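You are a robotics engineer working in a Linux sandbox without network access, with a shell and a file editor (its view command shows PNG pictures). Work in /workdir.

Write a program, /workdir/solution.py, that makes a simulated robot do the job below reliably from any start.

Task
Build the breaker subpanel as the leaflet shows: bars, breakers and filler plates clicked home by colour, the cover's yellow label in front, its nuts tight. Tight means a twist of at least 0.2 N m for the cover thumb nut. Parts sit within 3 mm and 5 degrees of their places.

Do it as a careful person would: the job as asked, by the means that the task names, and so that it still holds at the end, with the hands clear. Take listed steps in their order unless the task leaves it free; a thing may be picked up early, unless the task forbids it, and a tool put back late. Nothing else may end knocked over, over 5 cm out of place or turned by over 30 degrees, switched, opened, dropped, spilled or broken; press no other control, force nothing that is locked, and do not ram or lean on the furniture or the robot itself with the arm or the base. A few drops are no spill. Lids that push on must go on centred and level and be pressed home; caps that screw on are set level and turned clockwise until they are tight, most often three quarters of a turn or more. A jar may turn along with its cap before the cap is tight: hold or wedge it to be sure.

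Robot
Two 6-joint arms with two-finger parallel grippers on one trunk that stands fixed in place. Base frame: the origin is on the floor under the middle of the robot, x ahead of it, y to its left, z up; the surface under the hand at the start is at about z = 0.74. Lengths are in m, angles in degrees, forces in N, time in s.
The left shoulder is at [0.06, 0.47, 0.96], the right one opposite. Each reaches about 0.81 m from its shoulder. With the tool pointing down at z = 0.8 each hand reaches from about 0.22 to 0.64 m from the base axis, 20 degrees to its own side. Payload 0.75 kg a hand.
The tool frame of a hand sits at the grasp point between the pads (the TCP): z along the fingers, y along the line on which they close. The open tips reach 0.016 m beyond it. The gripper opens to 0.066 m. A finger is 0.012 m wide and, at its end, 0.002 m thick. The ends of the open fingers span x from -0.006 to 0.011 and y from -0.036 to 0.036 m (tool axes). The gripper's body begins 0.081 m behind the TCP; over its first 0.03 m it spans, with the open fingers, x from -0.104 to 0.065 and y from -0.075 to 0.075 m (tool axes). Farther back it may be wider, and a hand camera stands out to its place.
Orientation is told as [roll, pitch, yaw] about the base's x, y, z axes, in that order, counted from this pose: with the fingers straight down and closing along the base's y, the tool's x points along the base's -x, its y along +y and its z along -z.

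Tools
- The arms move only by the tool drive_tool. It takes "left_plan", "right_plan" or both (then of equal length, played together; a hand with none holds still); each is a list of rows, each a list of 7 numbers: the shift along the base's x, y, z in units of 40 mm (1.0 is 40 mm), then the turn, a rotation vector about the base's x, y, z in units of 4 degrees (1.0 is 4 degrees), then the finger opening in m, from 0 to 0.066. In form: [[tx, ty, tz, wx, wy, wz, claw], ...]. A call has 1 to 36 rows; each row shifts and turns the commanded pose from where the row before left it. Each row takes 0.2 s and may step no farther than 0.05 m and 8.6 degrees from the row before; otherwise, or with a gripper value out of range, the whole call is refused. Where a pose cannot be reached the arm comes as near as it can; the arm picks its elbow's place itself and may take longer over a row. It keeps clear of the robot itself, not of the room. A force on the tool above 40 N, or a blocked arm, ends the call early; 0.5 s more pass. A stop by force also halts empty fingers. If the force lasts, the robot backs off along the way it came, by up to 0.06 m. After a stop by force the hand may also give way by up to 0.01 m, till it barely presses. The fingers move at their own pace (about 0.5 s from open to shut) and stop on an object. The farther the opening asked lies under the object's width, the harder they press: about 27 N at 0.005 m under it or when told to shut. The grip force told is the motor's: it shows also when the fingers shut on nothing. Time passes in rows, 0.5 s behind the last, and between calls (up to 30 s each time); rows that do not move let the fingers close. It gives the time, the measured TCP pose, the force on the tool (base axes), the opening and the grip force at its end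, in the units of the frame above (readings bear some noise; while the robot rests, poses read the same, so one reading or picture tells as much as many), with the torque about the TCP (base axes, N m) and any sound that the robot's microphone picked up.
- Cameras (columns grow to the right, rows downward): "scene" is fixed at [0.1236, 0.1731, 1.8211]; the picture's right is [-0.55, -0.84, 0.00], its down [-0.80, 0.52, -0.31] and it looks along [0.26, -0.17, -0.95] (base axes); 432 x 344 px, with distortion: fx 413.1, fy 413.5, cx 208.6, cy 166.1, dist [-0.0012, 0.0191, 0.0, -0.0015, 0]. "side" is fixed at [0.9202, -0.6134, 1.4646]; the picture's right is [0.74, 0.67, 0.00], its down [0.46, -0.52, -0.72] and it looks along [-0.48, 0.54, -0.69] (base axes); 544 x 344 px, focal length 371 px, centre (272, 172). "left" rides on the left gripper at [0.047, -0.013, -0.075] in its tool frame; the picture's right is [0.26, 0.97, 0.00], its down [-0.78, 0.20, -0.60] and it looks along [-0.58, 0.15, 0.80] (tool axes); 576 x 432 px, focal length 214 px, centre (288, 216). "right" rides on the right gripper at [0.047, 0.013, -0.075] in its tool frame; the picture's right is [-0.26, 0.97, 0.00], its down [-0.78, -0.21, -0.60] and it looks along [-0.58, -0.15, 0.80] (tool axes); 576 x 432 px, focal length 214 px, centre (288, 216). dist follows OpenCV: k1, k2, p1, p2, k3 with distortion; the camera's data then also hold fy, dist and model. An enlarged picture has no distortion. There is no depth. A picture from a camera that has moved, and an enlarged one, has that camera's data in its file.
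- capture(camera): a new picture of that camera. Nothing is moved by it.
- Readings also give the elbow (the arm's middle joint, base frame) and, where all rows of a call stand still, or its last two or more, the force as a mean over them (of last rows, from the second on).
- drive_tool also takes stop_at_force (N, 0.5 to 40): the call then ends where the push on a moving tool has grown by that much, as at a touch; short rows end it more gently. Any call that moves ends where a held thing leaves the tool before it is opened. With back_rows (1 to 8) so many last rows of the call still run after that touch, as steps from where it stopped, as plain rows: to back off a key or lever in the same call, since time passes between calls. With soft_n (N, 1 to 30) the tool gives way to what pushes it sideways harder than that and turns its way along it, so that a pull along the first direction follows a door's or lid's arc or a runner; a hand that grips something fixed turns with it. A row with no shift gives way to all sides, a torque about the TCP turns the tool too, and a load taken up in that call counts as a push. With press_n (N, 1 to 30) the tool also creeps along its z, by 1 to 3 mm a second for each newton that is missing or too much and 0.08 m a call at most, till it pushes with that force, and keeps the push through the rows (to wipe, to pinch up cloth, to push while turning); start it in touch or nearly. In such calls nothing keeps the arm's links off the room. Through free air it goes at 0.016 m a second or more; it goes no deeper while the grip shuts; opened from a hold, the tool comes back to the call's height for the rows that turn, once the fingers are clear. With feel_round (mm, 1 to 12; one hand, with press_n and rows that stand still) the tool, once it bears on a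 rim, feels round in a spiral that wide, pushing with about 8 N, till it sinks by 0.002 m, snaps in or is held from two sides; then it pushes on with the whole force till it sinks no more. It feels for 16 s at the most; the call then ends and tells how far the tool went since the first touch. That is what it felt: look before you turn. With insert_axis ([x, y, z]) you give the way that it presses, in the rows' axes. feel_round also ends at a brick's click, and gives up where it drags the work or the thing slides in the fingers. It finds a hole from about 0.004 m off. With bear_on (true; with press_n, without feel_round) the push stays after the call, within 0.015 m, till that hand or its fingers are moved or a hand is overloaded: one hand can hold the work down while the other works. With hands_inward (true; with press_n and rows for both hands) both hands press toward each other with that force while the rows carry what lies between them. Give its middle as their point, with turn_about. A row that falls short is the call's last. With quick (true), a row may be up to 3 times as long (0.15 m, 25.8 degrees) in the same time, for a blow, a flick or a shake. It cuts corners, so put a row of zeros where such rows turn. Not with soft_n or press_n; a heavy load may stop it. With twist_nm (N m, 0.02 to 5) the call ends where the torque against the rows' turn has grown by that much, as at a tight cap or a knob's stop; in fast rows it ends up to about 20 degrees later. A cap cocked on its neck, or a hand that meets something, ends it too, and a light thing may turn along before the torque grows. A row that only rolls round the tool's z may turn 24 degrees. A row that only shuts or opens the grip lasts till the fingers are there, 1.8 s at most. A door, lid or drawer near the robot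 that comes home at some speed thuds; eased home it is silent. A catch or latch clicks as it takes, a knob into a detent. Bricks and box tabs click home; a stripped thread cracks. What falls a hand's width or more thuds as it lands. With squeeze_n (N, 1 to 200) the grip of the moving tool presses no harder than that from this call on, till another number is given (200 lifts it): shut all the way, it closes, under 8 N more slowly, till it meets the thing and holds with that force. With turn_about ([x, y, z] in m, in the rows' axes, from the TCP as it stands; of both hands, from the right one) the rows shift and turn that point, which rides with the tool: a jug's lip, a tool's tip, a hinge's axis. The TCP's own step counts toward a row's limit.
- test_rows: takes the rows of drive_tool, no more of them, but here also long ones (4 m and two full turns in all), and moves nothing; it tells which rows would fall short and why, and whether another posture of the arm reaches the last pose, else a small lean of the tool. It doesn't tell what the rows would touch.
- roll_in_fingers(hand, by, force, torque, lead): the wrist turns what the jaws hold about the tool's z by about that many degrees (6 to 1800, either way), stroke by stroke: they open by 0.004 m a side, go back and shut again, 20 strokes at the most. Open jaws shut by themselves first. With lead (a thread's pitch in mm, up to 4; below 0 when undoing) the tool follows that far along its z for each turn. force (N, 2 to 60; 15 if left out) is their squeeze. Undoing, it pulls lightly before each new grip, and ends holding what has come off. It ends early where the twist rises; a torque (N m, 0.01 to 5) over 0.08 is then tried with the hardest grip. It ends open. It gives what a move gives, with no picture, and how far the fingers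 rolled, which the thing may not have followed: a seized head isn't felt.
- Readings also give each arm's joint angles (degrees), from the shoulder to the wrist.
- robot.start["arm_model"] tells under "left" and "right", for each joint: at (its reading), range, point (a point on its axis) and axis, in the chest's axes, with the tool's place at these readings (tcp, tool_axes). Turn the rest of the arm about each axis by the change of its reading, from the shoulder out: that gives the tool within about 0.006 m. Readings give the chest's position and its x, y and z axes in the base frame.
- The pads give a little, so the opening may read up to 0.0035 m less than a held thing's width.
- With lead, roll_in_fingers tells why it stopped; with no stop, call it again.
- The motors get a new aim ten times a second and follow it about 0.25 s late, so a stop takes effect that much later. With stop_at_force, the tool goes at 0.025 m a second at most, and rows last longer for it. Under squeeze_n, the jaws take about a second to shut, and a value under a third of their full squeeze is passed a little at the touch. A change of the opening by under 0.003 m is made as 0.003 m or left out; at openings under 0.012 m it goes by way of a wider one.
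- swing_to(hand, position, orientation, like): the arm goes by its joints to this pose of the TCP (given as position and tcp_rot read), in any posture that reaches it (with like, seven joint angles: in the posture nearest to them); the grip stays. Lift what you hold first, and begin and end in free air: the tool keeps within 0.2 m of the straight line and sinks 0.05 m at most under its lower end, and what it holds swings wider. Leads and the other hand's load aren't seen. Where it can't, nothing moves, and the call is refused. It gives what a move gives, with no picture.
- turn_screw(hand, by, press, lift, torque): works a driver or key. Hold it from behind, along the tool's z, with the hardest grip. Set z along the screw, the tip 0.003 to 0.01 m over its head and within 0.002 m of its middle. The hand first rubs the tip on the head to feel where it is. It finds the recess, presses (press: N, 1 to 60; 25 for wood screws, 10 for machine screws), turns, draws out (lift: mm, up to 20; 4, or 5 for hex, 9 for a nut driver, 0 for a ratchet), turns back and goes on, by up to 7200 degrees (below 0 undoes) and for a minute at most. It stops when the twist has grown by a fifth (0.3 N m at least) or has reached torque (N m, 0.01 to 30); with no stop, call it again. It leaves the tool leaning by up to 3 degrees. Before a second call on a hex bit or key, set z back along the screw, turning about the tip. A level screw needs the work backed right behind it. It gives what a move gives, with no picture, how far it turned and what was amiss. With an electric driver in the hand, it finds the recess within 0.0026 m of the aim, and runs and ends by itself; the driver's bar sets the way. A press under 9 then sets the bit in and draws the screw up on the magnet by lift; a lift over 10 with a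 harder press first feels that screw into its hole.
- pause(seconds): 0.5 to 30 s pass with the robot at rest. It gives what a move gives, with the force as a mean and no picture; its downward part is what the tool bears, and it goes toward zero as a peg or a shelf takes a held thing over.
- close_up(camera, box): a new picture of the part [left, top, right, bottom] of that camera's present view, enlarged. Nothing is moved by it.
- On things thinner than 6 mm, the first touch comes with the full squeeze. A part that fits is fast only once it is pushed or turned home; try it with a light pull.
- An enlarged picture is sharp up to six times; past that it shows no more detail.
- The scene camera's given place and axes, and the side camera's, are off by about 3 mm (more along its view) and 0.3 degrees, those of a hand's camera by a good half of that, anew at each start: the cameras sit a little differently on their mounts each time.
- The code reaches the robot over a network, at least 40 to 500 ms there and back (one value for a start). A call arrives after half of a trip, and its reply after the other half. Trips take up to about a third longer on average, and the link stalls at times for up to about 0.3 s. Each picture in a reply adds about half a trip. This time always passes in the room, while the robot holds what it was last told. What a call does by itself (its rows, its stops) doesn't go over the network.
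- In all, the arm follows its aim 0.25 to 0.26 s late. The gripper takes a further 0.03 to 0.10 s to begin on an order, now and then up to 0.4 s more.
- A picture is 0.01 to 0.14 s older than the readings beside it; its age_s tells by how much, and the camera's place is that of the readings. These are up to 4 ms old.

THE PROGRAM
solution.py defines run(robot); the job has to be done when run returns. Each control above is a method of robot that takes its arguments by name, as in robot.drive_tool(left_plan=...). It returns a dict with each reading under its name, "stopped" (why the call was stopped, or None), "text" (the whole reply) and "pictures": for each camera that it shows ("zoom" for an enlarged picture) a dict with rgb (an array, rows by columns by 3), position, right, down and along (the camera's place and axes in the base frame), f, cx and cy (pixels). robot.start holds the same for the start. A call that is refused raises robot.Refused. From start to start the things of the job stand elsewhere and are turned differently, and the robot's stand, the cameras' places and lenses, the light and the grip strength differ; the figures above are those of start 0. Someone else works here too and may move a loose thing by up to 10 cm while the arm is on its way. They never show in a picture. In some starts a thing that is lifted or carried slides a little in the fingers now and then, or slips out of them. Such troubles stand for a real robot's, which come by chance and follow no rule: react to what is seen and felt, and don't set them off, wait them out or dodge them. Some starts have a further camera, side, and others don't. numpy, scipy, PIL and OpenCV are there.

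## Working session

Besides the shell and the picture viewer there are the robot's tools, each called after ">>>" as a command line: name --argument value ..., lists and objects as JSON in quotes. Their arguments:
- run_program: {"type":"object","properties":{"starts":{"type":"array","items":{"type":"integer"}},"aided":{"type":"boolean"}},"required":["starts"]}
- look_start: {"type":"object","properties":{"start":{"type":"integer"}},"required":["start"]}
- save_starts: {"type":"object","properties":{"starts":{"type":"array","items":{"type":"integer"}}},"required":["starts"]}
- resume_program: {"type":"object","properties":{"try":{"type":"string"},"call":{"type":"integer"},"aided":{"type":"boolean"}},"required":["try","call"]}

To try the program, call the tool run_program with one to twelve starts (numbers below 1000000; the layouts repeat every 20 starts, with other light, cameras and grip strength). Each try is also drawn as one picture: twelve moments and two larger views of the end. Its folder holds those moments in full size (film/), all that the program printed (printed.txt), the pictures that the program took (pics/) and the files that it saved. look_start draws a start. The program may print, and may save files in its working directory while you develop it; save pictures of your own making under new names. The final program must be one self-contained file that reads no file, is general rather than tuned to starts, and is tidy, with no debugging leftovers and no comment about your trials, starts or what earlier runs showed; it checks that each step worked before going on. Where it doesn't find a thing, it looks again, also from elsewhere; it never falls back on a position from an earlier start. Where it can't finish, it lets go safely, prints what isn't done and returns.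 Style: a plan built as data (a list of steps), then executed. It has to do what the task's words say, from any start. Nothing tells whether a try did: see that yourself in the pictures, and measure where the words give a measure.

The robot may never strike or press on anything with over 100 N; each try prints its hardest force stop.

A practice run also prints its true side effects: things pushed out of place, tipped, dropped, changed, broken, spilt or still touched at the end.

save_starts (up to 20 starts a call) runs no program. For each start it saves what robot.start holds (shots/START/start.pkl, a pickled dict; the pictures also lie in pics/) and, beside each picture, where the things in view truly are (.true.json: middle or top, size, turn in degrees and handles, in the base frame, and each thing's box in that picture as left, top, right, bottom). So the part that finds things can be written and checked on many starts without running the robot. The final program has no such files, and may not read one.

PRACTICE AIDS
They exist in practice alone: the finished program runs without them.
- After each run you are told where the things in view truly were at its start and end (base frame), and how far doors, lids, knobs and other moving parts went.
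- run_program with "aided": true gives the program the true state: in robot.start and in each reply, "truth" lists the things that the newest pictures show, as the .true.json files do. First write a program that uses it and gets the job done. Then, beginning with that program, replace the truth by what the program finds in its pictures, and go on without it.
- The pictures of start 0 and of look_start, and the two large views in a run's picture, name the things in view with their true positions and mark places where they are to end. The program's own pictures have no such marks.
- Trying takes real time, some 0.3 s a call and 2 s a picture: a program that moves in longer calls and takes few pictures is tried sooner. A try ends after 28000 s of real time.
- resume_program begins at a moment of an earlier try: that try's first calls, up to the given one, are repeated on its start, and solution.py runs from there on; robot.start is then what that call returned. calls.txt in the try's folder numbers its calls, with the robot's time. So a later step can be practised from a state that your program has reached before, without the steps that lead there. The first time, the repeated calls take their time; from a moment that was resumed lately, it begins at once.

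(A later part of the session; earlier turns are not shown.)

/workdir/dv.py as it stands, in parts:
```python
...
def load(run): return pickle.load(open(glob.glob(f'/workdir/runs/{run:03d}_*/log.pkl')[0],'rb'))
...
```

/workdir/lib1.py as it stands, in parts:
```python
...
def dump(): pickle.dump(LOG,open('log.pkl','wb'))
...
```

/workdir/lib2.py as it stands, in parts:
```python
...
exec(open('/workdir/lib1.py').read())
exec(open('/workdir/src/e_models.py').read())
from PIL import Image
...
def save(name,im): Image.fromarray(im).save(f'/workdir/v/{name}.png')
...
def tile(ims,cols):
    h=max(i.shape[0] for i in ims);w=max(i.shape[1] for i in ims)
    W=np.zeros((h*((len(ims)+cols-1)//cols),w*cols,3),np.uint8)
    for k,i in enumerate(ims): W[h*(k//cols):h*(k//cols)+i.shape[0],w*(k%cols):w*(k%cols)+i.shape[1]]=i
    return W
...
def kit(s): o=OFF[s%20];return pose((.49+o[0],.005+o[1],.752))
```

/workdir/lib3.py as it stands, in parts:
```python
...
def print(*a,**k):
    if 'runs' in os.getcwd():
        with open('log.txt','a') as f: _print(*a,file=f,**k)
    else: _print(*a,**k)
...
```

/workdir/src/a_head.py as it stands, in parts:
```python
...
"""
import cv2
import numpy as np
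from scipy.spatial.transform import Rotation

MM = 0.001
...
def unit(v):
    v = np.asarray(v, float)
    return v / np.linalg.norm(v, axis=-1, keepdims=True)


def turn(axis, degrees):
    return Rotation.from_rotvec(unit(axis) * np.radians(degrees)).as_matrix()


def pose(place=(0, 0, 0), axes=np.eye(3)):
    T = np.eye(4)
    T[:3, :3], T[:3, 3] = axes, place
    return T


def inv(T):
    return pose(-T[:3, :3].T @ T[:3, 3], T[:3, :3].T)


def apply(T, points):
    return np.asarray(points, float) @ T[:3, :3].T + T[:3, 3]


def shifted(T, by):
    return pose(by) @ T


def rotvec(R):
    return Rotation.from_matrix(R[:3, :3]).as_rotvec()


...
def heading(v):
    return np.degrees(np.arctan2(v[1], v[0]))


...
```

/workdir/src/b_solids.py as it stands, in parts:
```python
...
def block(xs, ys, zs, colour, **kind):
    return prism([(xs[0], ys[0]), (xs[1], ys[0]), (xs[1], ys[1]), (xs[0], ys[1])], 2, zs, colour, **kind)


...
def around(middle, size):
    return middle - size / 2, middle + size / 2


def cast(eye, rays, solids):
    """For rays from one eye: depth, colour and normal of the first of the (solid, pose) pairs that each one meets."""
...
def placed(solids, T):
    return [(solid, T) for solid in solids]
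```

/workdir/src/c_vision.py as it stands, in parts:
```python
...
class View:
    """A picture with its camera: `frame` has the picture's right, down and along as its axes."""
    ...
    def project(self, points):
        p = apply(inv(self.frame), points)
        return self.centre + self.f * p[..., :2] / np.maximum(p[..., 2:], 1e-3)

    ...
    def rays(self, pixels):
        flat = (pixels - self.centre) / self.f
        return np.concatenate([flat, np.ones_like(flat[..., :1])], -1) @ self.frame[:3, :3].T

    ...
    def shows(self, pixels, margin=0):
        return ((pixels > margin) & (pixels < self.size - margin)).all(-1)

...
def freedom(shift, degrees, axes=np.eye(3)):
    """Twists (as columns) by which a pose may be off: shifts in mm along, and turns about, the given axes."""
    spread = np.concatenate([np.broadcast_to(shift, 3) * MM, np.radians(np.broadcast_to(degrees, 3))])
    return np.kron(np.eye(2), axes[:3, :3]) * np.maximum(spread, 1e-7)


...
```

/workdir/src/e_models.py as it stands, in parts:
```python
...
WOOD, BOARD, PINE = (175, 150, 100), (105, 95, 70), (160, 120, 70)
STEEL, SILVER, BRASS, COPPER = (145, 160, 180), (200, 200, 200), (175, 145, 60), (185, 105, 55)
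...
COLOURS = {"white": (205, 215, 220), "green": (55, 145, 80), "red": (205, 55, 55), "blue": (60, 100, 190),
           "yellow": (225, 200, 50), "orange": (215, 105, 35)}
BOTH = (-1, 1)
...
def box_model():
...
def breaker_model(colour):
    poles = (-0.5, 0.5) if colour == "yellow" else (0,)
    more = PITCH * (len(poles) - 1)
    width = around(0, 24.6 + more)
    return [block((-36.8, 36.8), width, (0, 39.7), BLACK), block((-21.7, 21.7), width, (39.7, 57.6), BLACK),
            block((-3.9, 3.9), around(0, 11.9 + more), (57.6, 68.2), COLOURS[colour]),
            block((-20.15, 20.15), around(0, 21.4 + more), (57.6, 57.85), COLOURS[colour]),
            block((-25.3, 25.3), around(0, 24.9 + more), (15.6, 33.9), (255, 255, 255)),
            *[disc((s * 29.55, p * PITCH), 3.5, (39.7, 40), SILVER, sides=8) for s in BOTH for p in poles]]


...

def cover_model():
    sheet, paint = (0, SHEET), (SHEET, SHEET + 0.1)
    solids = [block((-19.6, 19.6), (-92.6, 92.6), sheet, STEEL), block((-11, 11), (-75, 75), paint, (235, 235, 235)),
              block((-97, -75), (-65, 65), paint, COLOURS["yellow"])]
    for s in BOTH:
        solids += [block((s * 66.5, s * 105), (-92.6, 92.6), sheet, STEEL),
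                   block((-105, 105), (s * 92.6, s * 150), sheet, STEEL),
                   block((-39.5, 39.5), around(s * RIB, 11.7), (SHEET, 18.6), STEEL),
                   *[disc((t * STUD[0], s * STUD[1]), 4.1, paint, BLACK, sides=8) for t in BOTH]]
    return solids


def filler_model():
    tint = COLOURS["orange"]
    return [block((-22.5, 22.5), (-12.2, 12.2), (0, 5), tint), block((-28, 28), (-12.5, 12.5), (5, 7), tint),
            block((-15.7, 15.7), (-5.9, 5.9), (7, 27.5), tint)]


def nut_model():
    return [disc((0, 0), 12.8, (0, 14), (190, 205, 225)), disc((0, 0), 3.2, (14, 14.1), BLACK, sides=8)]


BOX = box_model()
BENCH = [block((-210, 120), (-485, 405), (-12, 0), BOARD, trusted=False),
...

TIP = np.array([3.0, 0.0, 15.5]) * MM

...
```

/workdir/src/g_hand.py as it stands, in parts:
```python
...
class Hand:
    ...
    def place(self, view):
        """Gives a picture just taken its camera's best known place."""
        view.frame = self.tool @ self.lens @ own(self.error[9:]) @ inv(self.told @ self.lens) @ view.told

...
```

View /workdir/v/m.png

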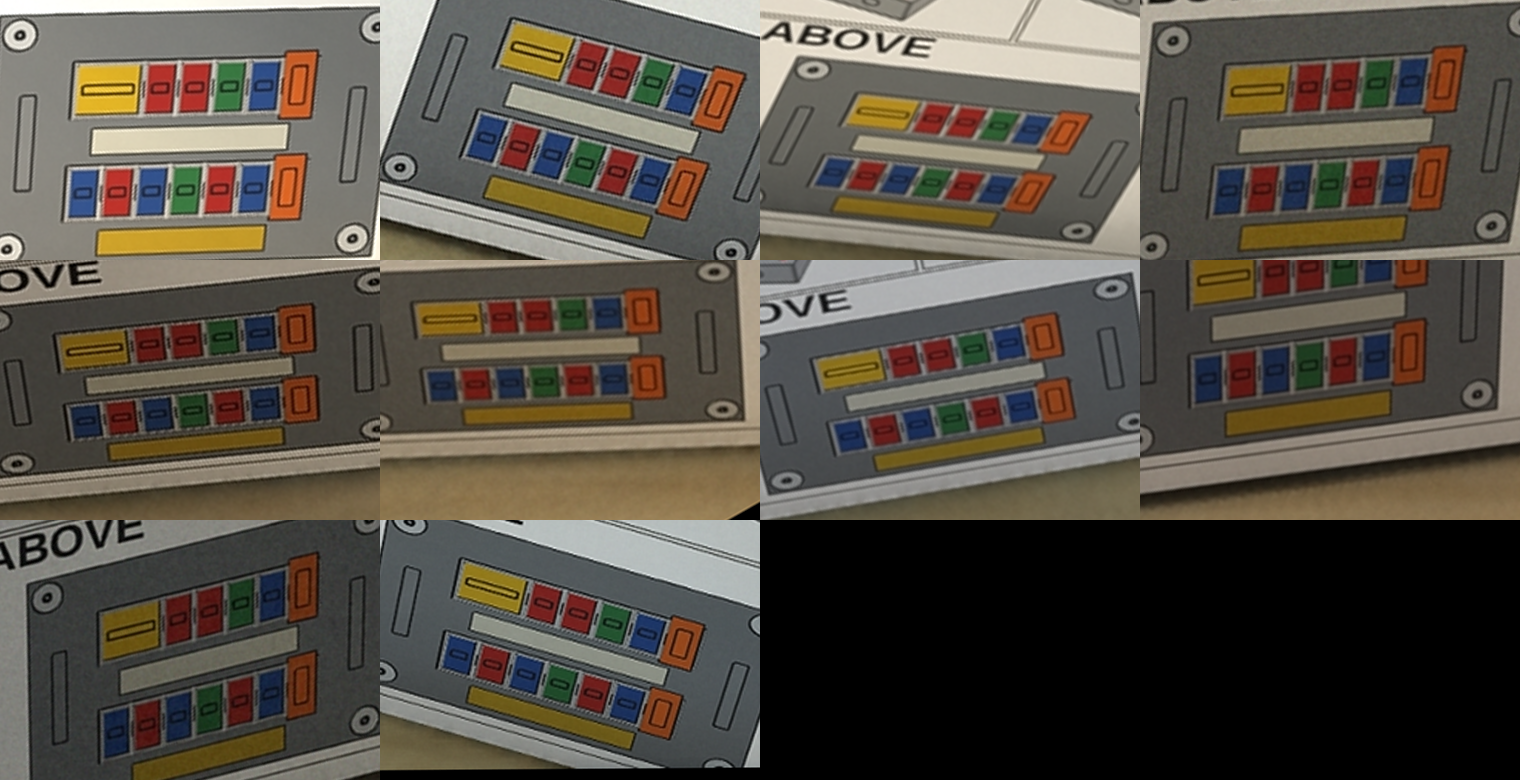

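```bash
cd /workdir && cat > t16.py <<'EOF'
exec(open('/workdir/lib2.py').read())
ims=[]
for s in (0,5,10,18):
    L=pickle.load(open(f'runs/017_start{s}/log.pkl','rb'));K=kit(s)
    V=[View(p,inv(K)) for t,p in L if t=='tile'];print(s,[int(v.f) for v in V][:3])
    xs=np.arange(160,-270,-.8)*MM;ys=np.arange(450,-130,-.8)*MM
    P=np.stack(np.broadcast_arrays(xs[:,None],ys[None],.02),-1);out=np.zeros(P.shape,np.uint8);best=np.zeros(P.shape[:2])
    for v in V:
        px=v.project(P);m=np.minimum(px,v.size-px).min(-1);c=cv2.remap(v.rgb,(px[...,0]-.5).astype('f4'),(px[...,1]-.5).astype('f4'),cv2.INTER_LINEAR);k=m>best;out[k]=c[k];best[k]=m[k]
    ims.append(out)
save('m',tile(ims,2))
EOF
python3 t16.py
```

```text
0 [1325, 1402, 1272]
5 [1214, 1115, 1251]
10 [1755, 1862, 1683]
18 [1748, 1703, 1799]
```

View /workdir/v/m.png

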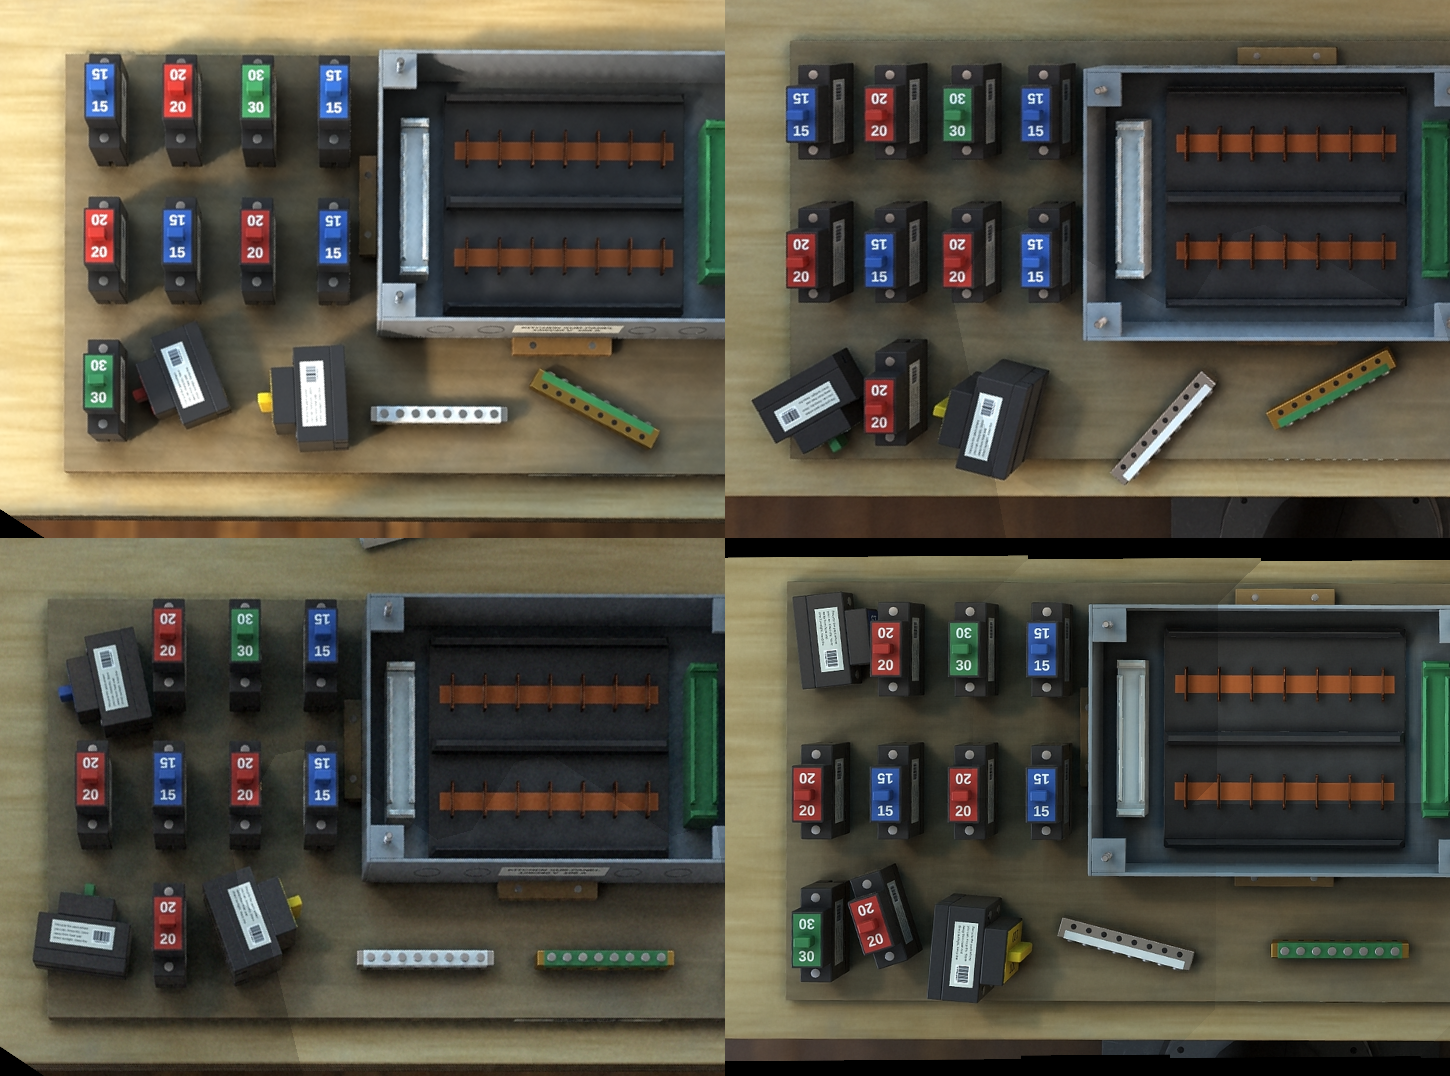

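```bash
cd /workdir && sed -i 's/for s in (0,5,10,18)/for s in (0,1,2,4,5,6,7,9,10,18)/; s/xs=np.arange(160,-270,-.8)\*MM;ys=np.arange(450,-130,-.8)\*MM/xs=np.arange(140,-250,-1.1)*MM;ys=np.arange(-120,-520,-1.1)*MM/; s/tile(ims,2)/tile(ims,4)/; s/;print(s,.*//' t16.py && python3 t16.py
```

```text
(no output)
```

View /workdir/v/m.png

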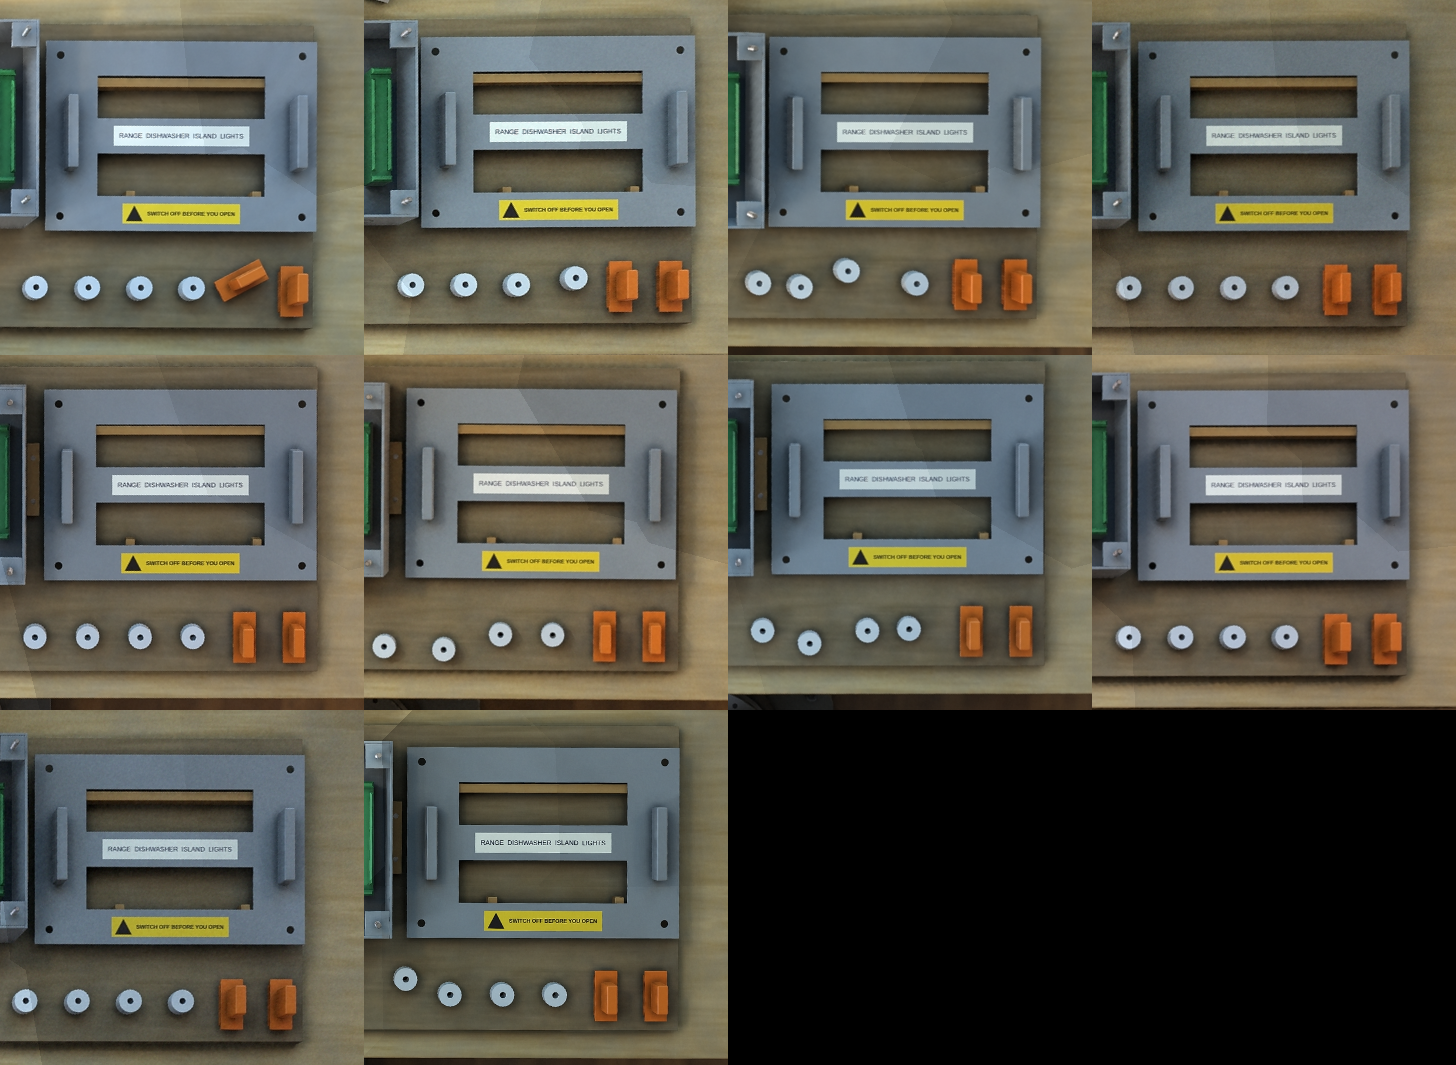

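```bash
cd /workdir && python3 - <<'EOF'
s=open('src/e_models.py').read()
i=s.index('BOX = box_model()')
s=s[:i]+'''MODELS = {"bar": bar_model, "breaker": breaker_model, "main": breaker_model, "cover": cover_model,
          "nut": nut_model, "filler": filler_model}
BOARD_SPAN, BOARD_THICK, BATTEN = np.array([(-210, 120), (-485, 405)]), 12.0, 12.0
BOX = box_model()
BENCH = [block(*BOARD_SPAN, (-BOARD_THICK, 0), BOARD, trusted=False),
         block((-260, 600), (-800, 800), (-40, -BOARD_THICK), WOOD, trusted=False)]


class Part:
    """A part of the kit and where it was last seen. `home` tells that it has been fitted."""

    def __init__(self, kind, colour, T):
        self.kind, self.colour, self.T, self.home = kind, colour, T, False

    def __str__(self):
        return f"{self.colour} {self.kind}"

    @property
    def solids(self):
        return model(self.kind, self.colour)

    @property
    def corners(self):
        return np.vstack([solid.corners for solid in self.solids])

    @property
    def middle(self):
        return apply(self.T, (self.corners.min(0) + self.corners.max(0)) / 2)

    @property
    def upright(self):
        return self.T[2, 2] > 0.9


@cache
def model(kind, colour):
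    return MODELS[kind](colour)


def rests(kind, colour):
    """The ways in which a part can lie on the board, each with the turn after which it looks the same again."""
    if kind == "cover":
        return [(pose(Z * BATTEN * MM), 360)]
    if kind == "nut":
        return [(np.eye(4), 10)]
    if kind == "filler":
        return [(np.eye(4), 180)]
    return [(np.eye(4), 180), (pose(Z * model(kind, colour)[0].corners[:, 1].max(), turn(X, 90)), 360)]


def ground(place):
    """The height of what carries a loose part here: the board, or the table beside it."""
    on_board = ((place[:2] > BOARD_SPAN[:, 0] * MM) & (place[:2] < BOARD_SPAN[:, 1] * MM)).all()
    return 0.0 if on_board else -BOARD_THICK * MM


'''+s[s.index('TIP = np.array'):]
s=s.replace('def cover_model():','def cover_model(colour):').replace('def nut_model():','def nut_model(colour):').replace('def filler_model():\n    tint = COLOURS["orange"]','def filler_model(colour):\n    tint = COLOURS[colour]')
s=s.replace('(190, 205, 225))','COLOURS[colour])').replace('"orange": (215, 105, 35)}','"orange": (215, 105, 35), "steel": STEEL, "silver": (190, 205, 225)}')
open('src/e_models.py','w').write(s)
s=open('src/a_head.py').read().replace('import cv2\n','from functools import cache\n\nimport cv2\n');open('src/a_head.py','w').write(s)
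EOF
cat > src/f_survey.py <<'EOF'


# ---------------------------------------------------------------- finding things with the fixed camera

def top_view(views, xs, ys, z):
    """What the views show on a level, as an array over these x and y."""
    points = np.stack(np.broadcast_arrays(xs[:, None], ys[None], z), -1)
    image, best = np.full(points.shape, 100, np.float32), np.zeros(points.shape[:2])
    for view in views:
        pixels = view.project(points)
        margin = np.minimum(pixels, view.size - pixels).min(-1)
        better = margin > best
        image[better], best[better] = view.colours(pixels)[better], margin[better]
    return image


def likenesses(views, solids, rest, period, span, grain, count, level=None):
    """The poses, with a score for each, at which the views look most like this body seen from above."""
    corners = apply(rest, np.vstack([solid.corners for solid in solids]))
    middle = (corners.min(0) + corners.max(0)) / 2 * [1, 1, 0]
    half = int(np.linalg.norm((corners - middle)[:, :2], axis=1).max() / grain) + 4
    steps = np.arange(-half, half + 1) * grain
    grid = np.stack(np.broadcast_arrays(steps[:, None], steps[None], -10.0), -1)
    depth, colour, _ = cast(middle + 10 * Z, grid.reshape(-1, 3), placed(solids, rest))
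    body = np.isfinite(depth)
    colour[~body] = BOARD
    if level is None:
        level = np.average(10 - 10 * depth[body], weights=colour[body].max(1) ** 4)
    mask = body.reshape(grid.shape[:2]).astype(np.float32)
    mask = cv2.dilate(mask, np.ones((5, 5))) if level < 0.03 else mask
    template = cv2.GaussianBlur(np.dstack([np.sqrt(colour).reshape(grid.shape), mask]).astype(np.float32), (0, 0), 0.8)
    xs, ys = [np.arange(low - half * grain, high + half * grain, grain) for low, high in span]
    image = cv2.GaussianBlur(np.sqrt(top_view(views, xs, ys, level)), (0, 0), 0.6)
    yaws = np.arange(0, period, 10 if half * grain < 0.06 else 5)
    scores = []
    for yaw in yaws:
        turned = cv2.warpAffine(template, cv2.getRotationMatrix2D((half, half), float(yaw), 1), mask.shape)
        scores.append(correlation(image, turned[..., :3], turned[..., 3]))
    best, which = np.max(scores, 0), np.argmax(scores, 0)
    peaks = np.argwhere(best == cv2.dilate(best, np.ones((11, 11))))
    return [(float(best[i, j]), pose((xs[i + half], ys[j + half], 0), turn(Z, yaws[which[i, j]])) @ shifted(rest, -middle))
            for i, j in sorted(peaks, key=lambda peak: -best[tuple(peak)])[:count]]


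def correlation(image, template, mask):
    """Normalised correlation under a mask. Flat stretches of the image score low."""
    def sums(values, kernel):
        return cv2.matchTemplate(np.ascontiguousarray(values), np.ascontiguousarray(kernel), cv2.TM_CCORR)
    area = mask.sum()
    template = template - (template * mask[..., None]).sum((0, 1)) / area
    own_spread = (template ** 2 * mask[..., None]).sum()
    spread = sums((image ** 2).sum(2), mask) - sum(sums(image[..., c], mask) ** 2 for c in range(3)) / area
    return sums(image, template * mask[..., None]) / np.sqrt(own_spread * (np.maximum(spread, 0) + 0.1 * own_spread))


def framing(view, points):
    """The box for a close-up that holds these points."""
    pixels = view.project(points)
    low, high = pixels.min(0), pixels.max(0)
    half = np.clip(((high - low) / view.size).max(), 1 / 6, 1) * view.size / 2
    middle = np.clip((low + high) / 2, half, view.size - half)
    return [int(v) for v in (*(middle - half), *(middle + half))]


def region(middle, half):
    return np.asarray(middle) + np.array([(i, j, k) for i in BOTH for j in BOTH for k in BOTH]) * half


class Overview:
    """The fixed camera, with its place told by the box: `base` takes the robot's base frame to the box's."""

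    def __init__(self, robot, camera):
        self.robot, self.camera = robot, camera
        self.correction = self.base = pose(-Z * (TABLE + BOARD_THICK * MM))

    def whole(self):
        return View(self.robot.capture(camera=self.camera)["pictures"][self.camera], self.correction)

    def close_up(self, points):
        box = framing(View(self.robot.start["pictures"][self.camera], self.correction), points)
        return View(self.robot.close_up(camera=self.camera, box=box)["pictures"]["zoom"], self.correction)

    def find_box(self):
        for _, T in likenesses([self.whole()], BOX, np.eye(4), 360, [(0.25, 0.8), (-0.4, 0.4)], 5 * MM, 3, 0.025):
            view = self.close_up(apply(T, region((0, 0, 0.03), (0.13, 0.17, 0.03))))
            found = fit([view], BOX, T, freedom([8, 8, 3], [0.3, 0.3, 2.5]), placed(BENCH, T))
            found = fit([view], BOX, found.T, freedom(3, 0.3), placed(BENCH, T))
            if found.share > 0.5:
                self.correction = inv(found.T) @ self.correction
                self.base = inv(pose(found.T[:3, 3], turn(Z, heading(found.T[:3, 0])))) @ self.base
                return True
        return False

    def tiles(self):
        return [self.close_up(region((x, y, 0.03), (0.11, 0.13, 0.03)))
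                for y in np.linspace(-0.46, 0.38, 5) for x in (-0.16, 0.05)]


TABLE = 0.74
SEARCHED = [(-0.27, 0.17), (-0.59, 0.51)]


def tint_of(views, part, others):
    """How much the coloured faces of a breaker look like each colour, as far as they can be seen."""
    points = apply(part.T, np.vstack([region((0, 0, 0.063), (0.002, 0.004, 0.003)),
                                      region((0, 0, 0.0577), (0.016, 0.009, 0))]))
    seen = []
    for view in views:
        pixels = view.project(points)
        _, colour, _ = cast(view.eye, view.rays(pixels), placed(part.solids, part.T) + others)
        shown = view.shows(pixels, 2) & (colour == COLOURS[part.colour]).all(1)
        seen += list(view.colours(pixels)[shown])
    hue = np.log(np.reshape(seen, (-1, 3)) + 15)
    hue = (hue - hue.mean(1, keepdims=True)).sum(0) / (len(seen) + 2)
    return {name: hue @ unit(np.log(tint) - np.log(tint).mean()) for name, tint in COLOURS.items()}


def overlapping(a, b):
    return any((solid.planes[:, :3] @ apply(inv(p.T), q.middle) - solid.planes[:, 3] < 4 * MM).all()
               for p, q in ((a, b), (b, a)) for solid in p.solids) or np.linalg.norm(a.middle - b.middle) < 0.015


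def survey(views, wanted, known):
    """Finds the wanted parts, a list of (kind, colour), among the known ones. Gives those that it has found."""
    scenery = placed(BOX + BENCH, np.eye(4)) + [s for part in known for s in placed(part.solids, part.T)]
    sightings = []
    for kind, colour in sorted(set(wanted)):
        for rest, period in rests(kind, colour):
            plain = kind == "breaker" and rest[2, 2] < 0.5
            if plain and colour != min(c for k, c in wanted if k == kind):
                continue
            count = 2 + sum(k == kind and (plain or c == colour) for k, c in wanted + [(p.kind, p.colour) for p in known])
            grain = (4 if kind == "cover" else 2) * MM
            for score, T in likenesses(views, model(kind, colour), rest, period, SEARCHED, grain, count):
                part = Part(kind, colour, T)
                if score < 0.5 or any(overlapping(part, other) for other in known):
                    continue
                part.T = shifted(T, Z * ground(part.middle))
                near = sorted(views, key=lambda v: np.linalg.norm(v.project(part.middle) - v.size / 2))
                near = near[:4 if kind == "cover" else 1]
                found = fit(near, part.solids, part.T, freedom([3, 3, 0.5], [0, 0, 4]), scenery, part.middle, 4, 400)
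                part.T = found.T
                sightings.append((score + found.share, part, plain, score, found.share))
    parts, missing, plain_ones = [], list(wanted), []
    for merit, part, plain, score, share in sorted(sightings, key=lambda s: -s[0]):
        if DEBUG: print('%.2f %.2f'%(score,share),part,part.upright,part.middle*1000, 'OVER' if any(overlapping(part, other) for other in parts) else '')
        room = sum(kind == part.kind for kind, _ in wanted) > sum(p.kind == part.kind for p in parts)
        if merit < 1.0 or not room or any(overlapping(part, other) for other in parts):
            continue
        if plain:
            plain_ones.append(part)
        elif (part.kind, part.colour) in missing:
            missing.remove((part.kind, part.colour))
        else:
            continue
        parts.append(part)
    colours = [colour for kind, colour in missing if kind == "breaker"]
    tints = [tint_of(views, part, scenery + [s for p in parts if p is not part for s in placed(p.solids, p.T)])
             for part in plain_ones]
    if DEBUG: print([{k:round(float(v),2) for k,v in t.items() if k in ('red','green','blue')} for t in tints])
    if plain_ones:
        for i, j in zip(*linear_sum_assignment([[-tint[colour] for colour in colours] for tint in tints])):
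            plain_ones[i].colour = colours[j]
    return parts
EOF
sed -i 's/^from scipy.spatial.transform import Rotation/from scipy.optimize import linear_sum_assignment\nfrom scipy.spatial.transform import Rotation/' src/a_head.py
cat > t17.py <<'EOF'
exec(open('/workdir/lib2.py').read());exec(open('/workdir/src/f_survey.py').read())
import json
cv2.setNumThreads(1)
DEBUG=len(sys.argv)==2
WANT=[('bar','white'),('bar','green'),('main','yellow')]+[('breaker','red')]*4+[('breaker','blue')]*4+[('breaker','green')]*2+[('cover','steel')]+[('nut','silver')]*4+[('filler','orange')]*2
NAMES={'panel cover':('cover','steel'),'twenty amp breaker':('breaker','red'),'thirty amp breaker':('breaker','green'),'fifteen amp breaker':('breaker','blue'),'main breaker':('main','yellow'),'neutral bar':('bar','white'),'ground bar':('bar','green'),'cover thumb nut':('nut','silver')}
class R:
    def __init__(s,L): s.L=L;s.start={'pictures':{'scene':L[0][1]}}
    def capture(s,camera): return s.start
    def close_up(s,camera,box): return {'pictures':{'zoom':[p for t,p in s.L if t=='box'][0]}}
for s in map(int,sys.argv[1:]):
    L=pickle.load(open(f'runs/017_start{s}/log.pkl','rb'));K=kit(s);t0=time.time()
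    o=Overview(R(L),'scene');ok=o.find_box();print(s,ok,(o.base@K)[:3,3]*1000,np.degrees(rotvec(o.base@K)),np.degrees(rotvec(o.correction@K)),'%.1fs'%(time.time()-t0))
    V=[View(p,o.correction) for t,p in L if t=='tile']
    parts=survey(V,WANT,[])
    tr=json.load(open(glob.glob(f'shots/{s}/pics/*scene.true.json')[0]))['things'];errs=[]
    for t in tr:
        c=apply(inv(K),t['centre']);m=[p for p in parts if(p.kind,p.colour)==NAMES[t['name']]]
        p=min(m,key=lambda p:np.linalg.norm(p.middle-c)) if m else None
        e=np.linalg.norm(p.middle-c)*1000 if p else 999;errs.append(e)
        if e>4 or p.upright!=(t['tilt']==0): print('  BAD',t['name'],c*1000,p and p.middle*1000)
    print('  found',len(parts),'err med %.1f max %.1f'%(np.median(errs),max(errs)),'%.1fs'%(time.time()-t0))
    pickle.dump([(p.kind,p.colour,p.T) for p in parts],open(f'v/parts{s}.pkl','wb'))
EOF
python3 t17.py 18
```

```text
18 True [-0.32 -2.83 -4.73] [0.   0.   0.18] [ 0.29 -0.08  0.18] 1.9s
0.92 0.88 silver nut True [-155.74 -168.85    7.04] 
0.92 0.86 silver nut True [-172.63 -217.72    7.03] 
0.90 0.87 silver nut True [-172.53 -275.52    7.04] 
0.92 0.85 silver nut True [-172.46 -333.28    7.05] 
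0.75 0.91 steel cover True [  -5.08 -319.9    19.17] 
0.86 0.76 yellow main False [-167.2   237.33   25.23] 
0.80 0.77 green bar True [-170.05  -44.96    8.25] 
0.69 0.78 white bar False [-100.8     8.06    5.99] 
0.69 0.77 white bar False [-100.66  -17.99    5.99] OVER
0.66 0.79 blue breaker True [-42.24 305.24  34.08] 
0.77 0.66 orange filler True [-174.59 -445.86   13.75] 
0.70 0.72 blue breaker True [ 69.88 184.92  34.08] 
0.78 0.64 blue breaker False [ 78.48 352.6   12.27] 
0.79 0.62 orange filler True [-174.59 -390.99   13.75] 
0.85 0.54 white bar False [-166.54  127.39    6.  ] 
0.72 0.67 blue breaker True [-42.22 184.85  34.09] 
0.63 0.75 white bar True [ 14.13 151.22   8.2 ] 
0.57 0.82 red breaker True [-142.35  316.26   34.07] 
0.55 0.83 red breaker True [ 69.96 305.31  34.11] 
0.58 0.77 red breaker True [-42.19 245.04  34.09] 
0.84 0.46 yellow main False [ 77.26 342.54  25.31] OVER
0.55 0.75 green breaker True [ 69.95 245.12  34.1 ] 
0.76 0.50 blue breaker False [ 76.69 370.88  12.28] OVER
0.80 0.44 blue breaker False [-172.98  244.28   12.48] OVER
0.83 0.39 yellow main False [-165.94  255.56   25.42] OVER
0.72 0.47 white bar True [-163.85  126.39    8.19] 
0.78 0.32 blue breaker False [-171.95  262.85   12.36] OVER
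0.52 0.55 green bar True [-170.02  -70.1     8.26] OVER
0.58 0.43 silver nut True [-37.8  195.24   7.04] OVER
0.66 0.34 orange filler True [ -93.35 -357.99   13.79] OVER
0.59 0.40 green bar False [ 37.65 -33.09   6.  ] 
0.59 0.40 green bar False [-37.64 -33.01   6.  ] 
0.59 0.39 silver nut True [-188.72  256.09    7.04] OVER
0.57 0.36 green bar False [-37.66  -6.33   6.  ] 
0.68 0.24 blue breaker False [-35.5  113.28  12.33] 
0.59 0.28 orange filler True [ -93.33 -303.54   13.75] OVER
0.65 0.23 blue breaker False [ 35.92 112.73  12.32] 
0.56 0.29 blue breaker False [-53.25 179.77  12.3 ] OVER
0.62 0.23 blue breaker False [-35.27 131.36  12.3 ] 
0.57 0.27 blue breaker False [-53.84 205.05  12.34] 
0.58 0.23 blue breaker False [-53.39 326.25  12.29] 
0.60 0.19 blue breaker False [ 36.04 131.38  12.31] 
0.56 0.23 blue breaker False [ 15.78 131.38  12.31] 
0.59 0.10 blue breaker True [ -86.28 -234.26   34.11] 
0.52 0.16 yellow main True [ -86.3  -347.14   34.09] 
0.59 0.08 blue breaker True [ -82.19 -389.61   34.12] 
0.51 0.15 yellow main True [ -86.26 -286.64   34.09] 
0.56 0.09 blue breaker True [  79.75 -310.78   34.11] 
0.64 0.00 white bar True [ -8.   118.     8.25] 
0.53 0.09 yellow main True [-210.25  343.24   34.11] 
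[{'green': 0.04, 'red': -0.14, 'blue': 0.19}]
  BAD thirty amp breaker [-154.  365.   34.] [ 69.95 245.12  34.1 ]
  BAD twenty amp breaker [-42. 365.  34.] [-142.35  316.26   34.07]
  BAD neutral bar [-166.  127.    6.] [-100.8     8.06    5.99]
  found 18 err med 0.4 max 254.0 16.5s
```

```bash
cd /workdir && python3 - <<'EOF'
s=open('src/f_survey.py').read()
a=s.index('    body = np.isfinite(depth)');b=s.index('    template = cv2.Gauss')
s=s[:a]+'''    body, height = np.isfinite(depth), 10 - 10 * depth
    colour[~body] = BOARD
    if level is None:
        level = np.median(height[colour.max(1) > 140])
    mask = cv2.dilate((height > level - 0.015).reshape(grid.shape[:2]).astype(np.float32), np.ones((5, 5)))
'''+s[b:]
s=s.replace("if score < 0.5 or any(","if score < 0.45 or over_box(part.middle) or any(")
s=s.replace("def overlapping(a, b):","def over_box(place):\n    return (np.abs(place[:2]) < (0.11, 0.155)).all()\n\n\ndef overlapping(a, b):")
open('src/f_survey.py','w').write(s)
s=open('src/e_models.py').read()
s=s.replace('''            block((-25.3, 25.3)''','''            *[block(around(s * 12.5, 9), around(0, 14), (57.85, 57.9), np.add(COLOURS[colour], digits) / 2, trusted=False)
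              for s in BOTH],
            block((-25.3, 25.3)''').replace("    width = around(0, 24.6 + more)\n","    width, digits = around(0, 24.6 + more), 100 if more else 235\n")
open('src/e_models.py','w').write(s)
EOF
python3 t17.py 18 | head -40; (python3 t17.py 0 1 2 4 5 > o1.txt &  python3 t17.py 6 7 9 10 > o2.txt; wait); cat o1.txt o2.txt
```

```text
18 True [-0.32 -2.83 -4.73] [0.   0.   0.18] [ 0.29 -0.08  0.18] 2.0s
0.92 0.88 silver nut True [-155.74 -168.85    7.04] 
0.92 0.86 silver nut True [-172.63 -217.72    7.03] 
0.90 0.87 silver nut True [-172.53 -275.52    7.04] 
0.92 0.85 silver nut True [-172.46 -333.28    7.05] 
0.76 0.91 steel cover True [  -5.08 -319.9    19.17] 
0.79 0.79 blue breaker True [-42.24 305.24  34.08] 
0.81 0.76 yellow main False [-167.2   237.33   25.23] 
0.80 0.77 green bar True [-170.05  -44.96    8.25] 
0.74 0.83 red breaker True [ 69.96 305.31  34.11] 
0.74 0.82 red breaker True [-142.35  316.26   34.07] 
0.78 0.77 red breaker True [-42.19 245.03  34.09] 
0.79 0.72 blue breaker True [ 69.88 184.92  34.07] 
0.62 0.87 red breaker True [-42.25 365.47  34.08] 
0.81 0.67 blue breaker True [-42.22 184.86  34.08] 
0.72 0.75 green breaker True [ 69.95 245.12  34.08] 
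0.77 0.67 orange filler True [-174.59 -445.88   13.73] 
0.78 0.64 blue breaker False [ 78.48 352.6   12.27] 
0.78 0.62 orange filler True [-174.59 -390.99   13.75] 
0.85 0.54 white bar False [-166.54  127.39    6.  ] 
0.65 0.72 blue breaker True [ 69.95 245.12  34.08] OVER
0.64 0.68 green breaker True [-42.24 305.23  34.08] OVER
0.65 0.64 green breaker True [ 69.88 184.93  34.07] OVER
0.76 0.50 blue breaker False [ 76.69 370.88  12.28] OVER
0.80 0.44 blue breaker False [-172.98  244.28   12.48] OVER
0.78 0.46 yellow main False [ 77.28 342.54  25.31] OVER
0.66 0.55 green breaker True [-42.22 184.86  34.08] OVER
0.72 0.47 white bar True [-163.85  126.39    8.19] OVER
0.77 0.39 yellow main False [-165.93  255.55   25.43] OVER
0.78 0.32 blue breaker False [-171.95  262.85   12.36] OVER
0.52 0.55 green bar True [-170.02  -70.1     8.26] OVER
0.58 0.43 silver nut True [-37.8  195.24   7.04] OVER
0.65 0.34 orange filler True [ -93.34 -358.07   13.77] OVER
0.59 0.39 silver nut True [-188.72  256.09    7.04] OVER
0.56 0.34 blue breaker False [ 70.32 204.91  12.3 ] 
0.58 0.28 orange filler True [ -93.34 -303.84   13.74] OVER
0.56 0.29 blue breaker False [-53.25 179.77  12.3 ] OVER
0.55 0.30 blue breaker True [ 81.19 347.52  34.1 ] OVER
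0.57 0.27 blue breaker False [-53.84 205.05  12.34] 
0.57 0.23 blue breaker False [-53.39 326.25  12.29] 
0 True [ 0.57  1.98 -0.52] [0.   0.   0.32] [ 0.13 -0.1   0.32] 1.7s
  BAD twenty amp breaker [-145.  313.   12.] [-138.41  296.27   12.29]
  found 19 err med 0.3 max 18.0 15.2s
1 True [ 0.1  13.62 -1.99] [ 0.    0.   -0.16] [ 0.48 -0.23 -0.16] 1.7s
  found 19 err med 0.4 max 1.2 15.0s
2 True [-0.16 -2.41  1.56] [0.   0.   0.18] [-0.03  0.03  0.18] 1.5s
  found 20 err med 0.3 max 0.9 14.9s
4 True [2.22 3.04 2.62] [ 0.    0.   -0.12] [ 0.13 -0.22 -0.12] 1.6s
  found 20 err med 0.2 max 1.0 14.8s
5 True [-2.48 -2.05 -5.07] [0.   0.   0.04] [-0.13 -0.04  0.04] 1.4s
  found 20 err med 0.4 max 1.4 14.6s
6 True [-5.62 -5.59  4.97] [0.   0.   0.44] [-0.01 -0.03  0.44] 1.4s
  BAD thirty amp breaker [-154.  365.   34.] [ 69.77 245.1   34.11]
  found 19 err med 0.3 max 253.9 14.5s
7 True [-8.61 -2.49 -1.92] [ 0.    0.   -0.04] [ 0.03  0.24 -0.04] 1.4s
  BAD thirty amp breaker [-154.  365.   34.] [ 69.78 244.92  34.09]
  BAD ground bar [-184.   27.    6.] None
  found 18 err med 0.2 max 999.0 14.5s
9 True [-2.9   2.   -0.09] [ 0.    0.   -0.14] [-0.04 -0.38 -0.14] 1.6s
  found 19 err med 0.5 max 1.1 14.9s
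10 True [ 3.75 -9.27  1.98] [0.   0.   0.05] [-0.28 -0.08  0.05] 1.6s
  found 19 err med 0.4 max 1.1 14.8s
```

```bash
cd /workdir && (python3 t17.py 0 > o1.txt &  python3 t17.py 7 > o2.txt; wait); grep -E "filler|breaker False" o1.txt | head -9; grep -E "green|filler" o2.txt | head; cat > t18.py <<'EOF'
exec(open('/workdir/lib2.py').read());exec(open('/workdir/src/f_survey.py').read())
ims=[]
for s,c in((0,(-145,313)),(7,(-154,365)),(7,(-184,27)),(9,(-175,-420)),(1,(-175,-420)),(18,(-154,365))):
    L=pickle.load(open(f'runs/017_start{s}/log.pkl','rb'));K=kit(s);V=[View(p,inv(K)) for t,p in L if t=='tile']
    ims.append(top_view(V,(c[0]+np.arange(80,-80,-.5))*MM,(c[1]+np.arange(80,-80,-.5))*MM,.02).astype('u1'))
save('m',tile(ims,3))
EOF
python3 t18.py
```

```text
0.67 0.77 orange filler True [-163.09 -389.75   13.74] 
0.83 0.57 blue breaker False [-156.23  210.05   12.31] OVER
0.86 0.50 blue breaker False [-138.41  296.27   12.29] 
0.81 0.52 blue breaker False [-145.17  313.43   12.3 ] OVER
0.82 0.46 blue breaker False [-155.28  191.61   12.33] OVER
0.65 0.34 orange filler True [ -87.49 -359.87   13.77] OVER
0.57 0.30 orange filler True [ -87.47 -326.56   13.78] OVER
0.59 0.27 orange filler True [ -87.59 -306.16   13.77] OVER
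0.58 0.22 blue breaker False [-27.44 173.97  12.32] OVER
0.73 0.75 green breaker True [ 69.78 244.92  34.09] 
0.75 0.69 orange filler True [-174.91 -391.23   13.75] 
0.76 0.67 orange filler True [-174.86 -446.08   13.76] 
0.62 0.67 green breaker True [-42.18 304.98  34.09] OVER
0.66 0.61 green breaker True [ 69.74 184.98  34.09] OVER
0.65 0.54 green breaker True [-42.27 184.95  34.09] OVER
0.66 0.27 orange filler True [ -93.78 -357.92   13.76] OVER
0.59 0.22 orange filler True [ -93.78 -304.     13.76] OVER
0.47 0.27 green bar True [-174.45  131.66    8.2 ] OVER
```

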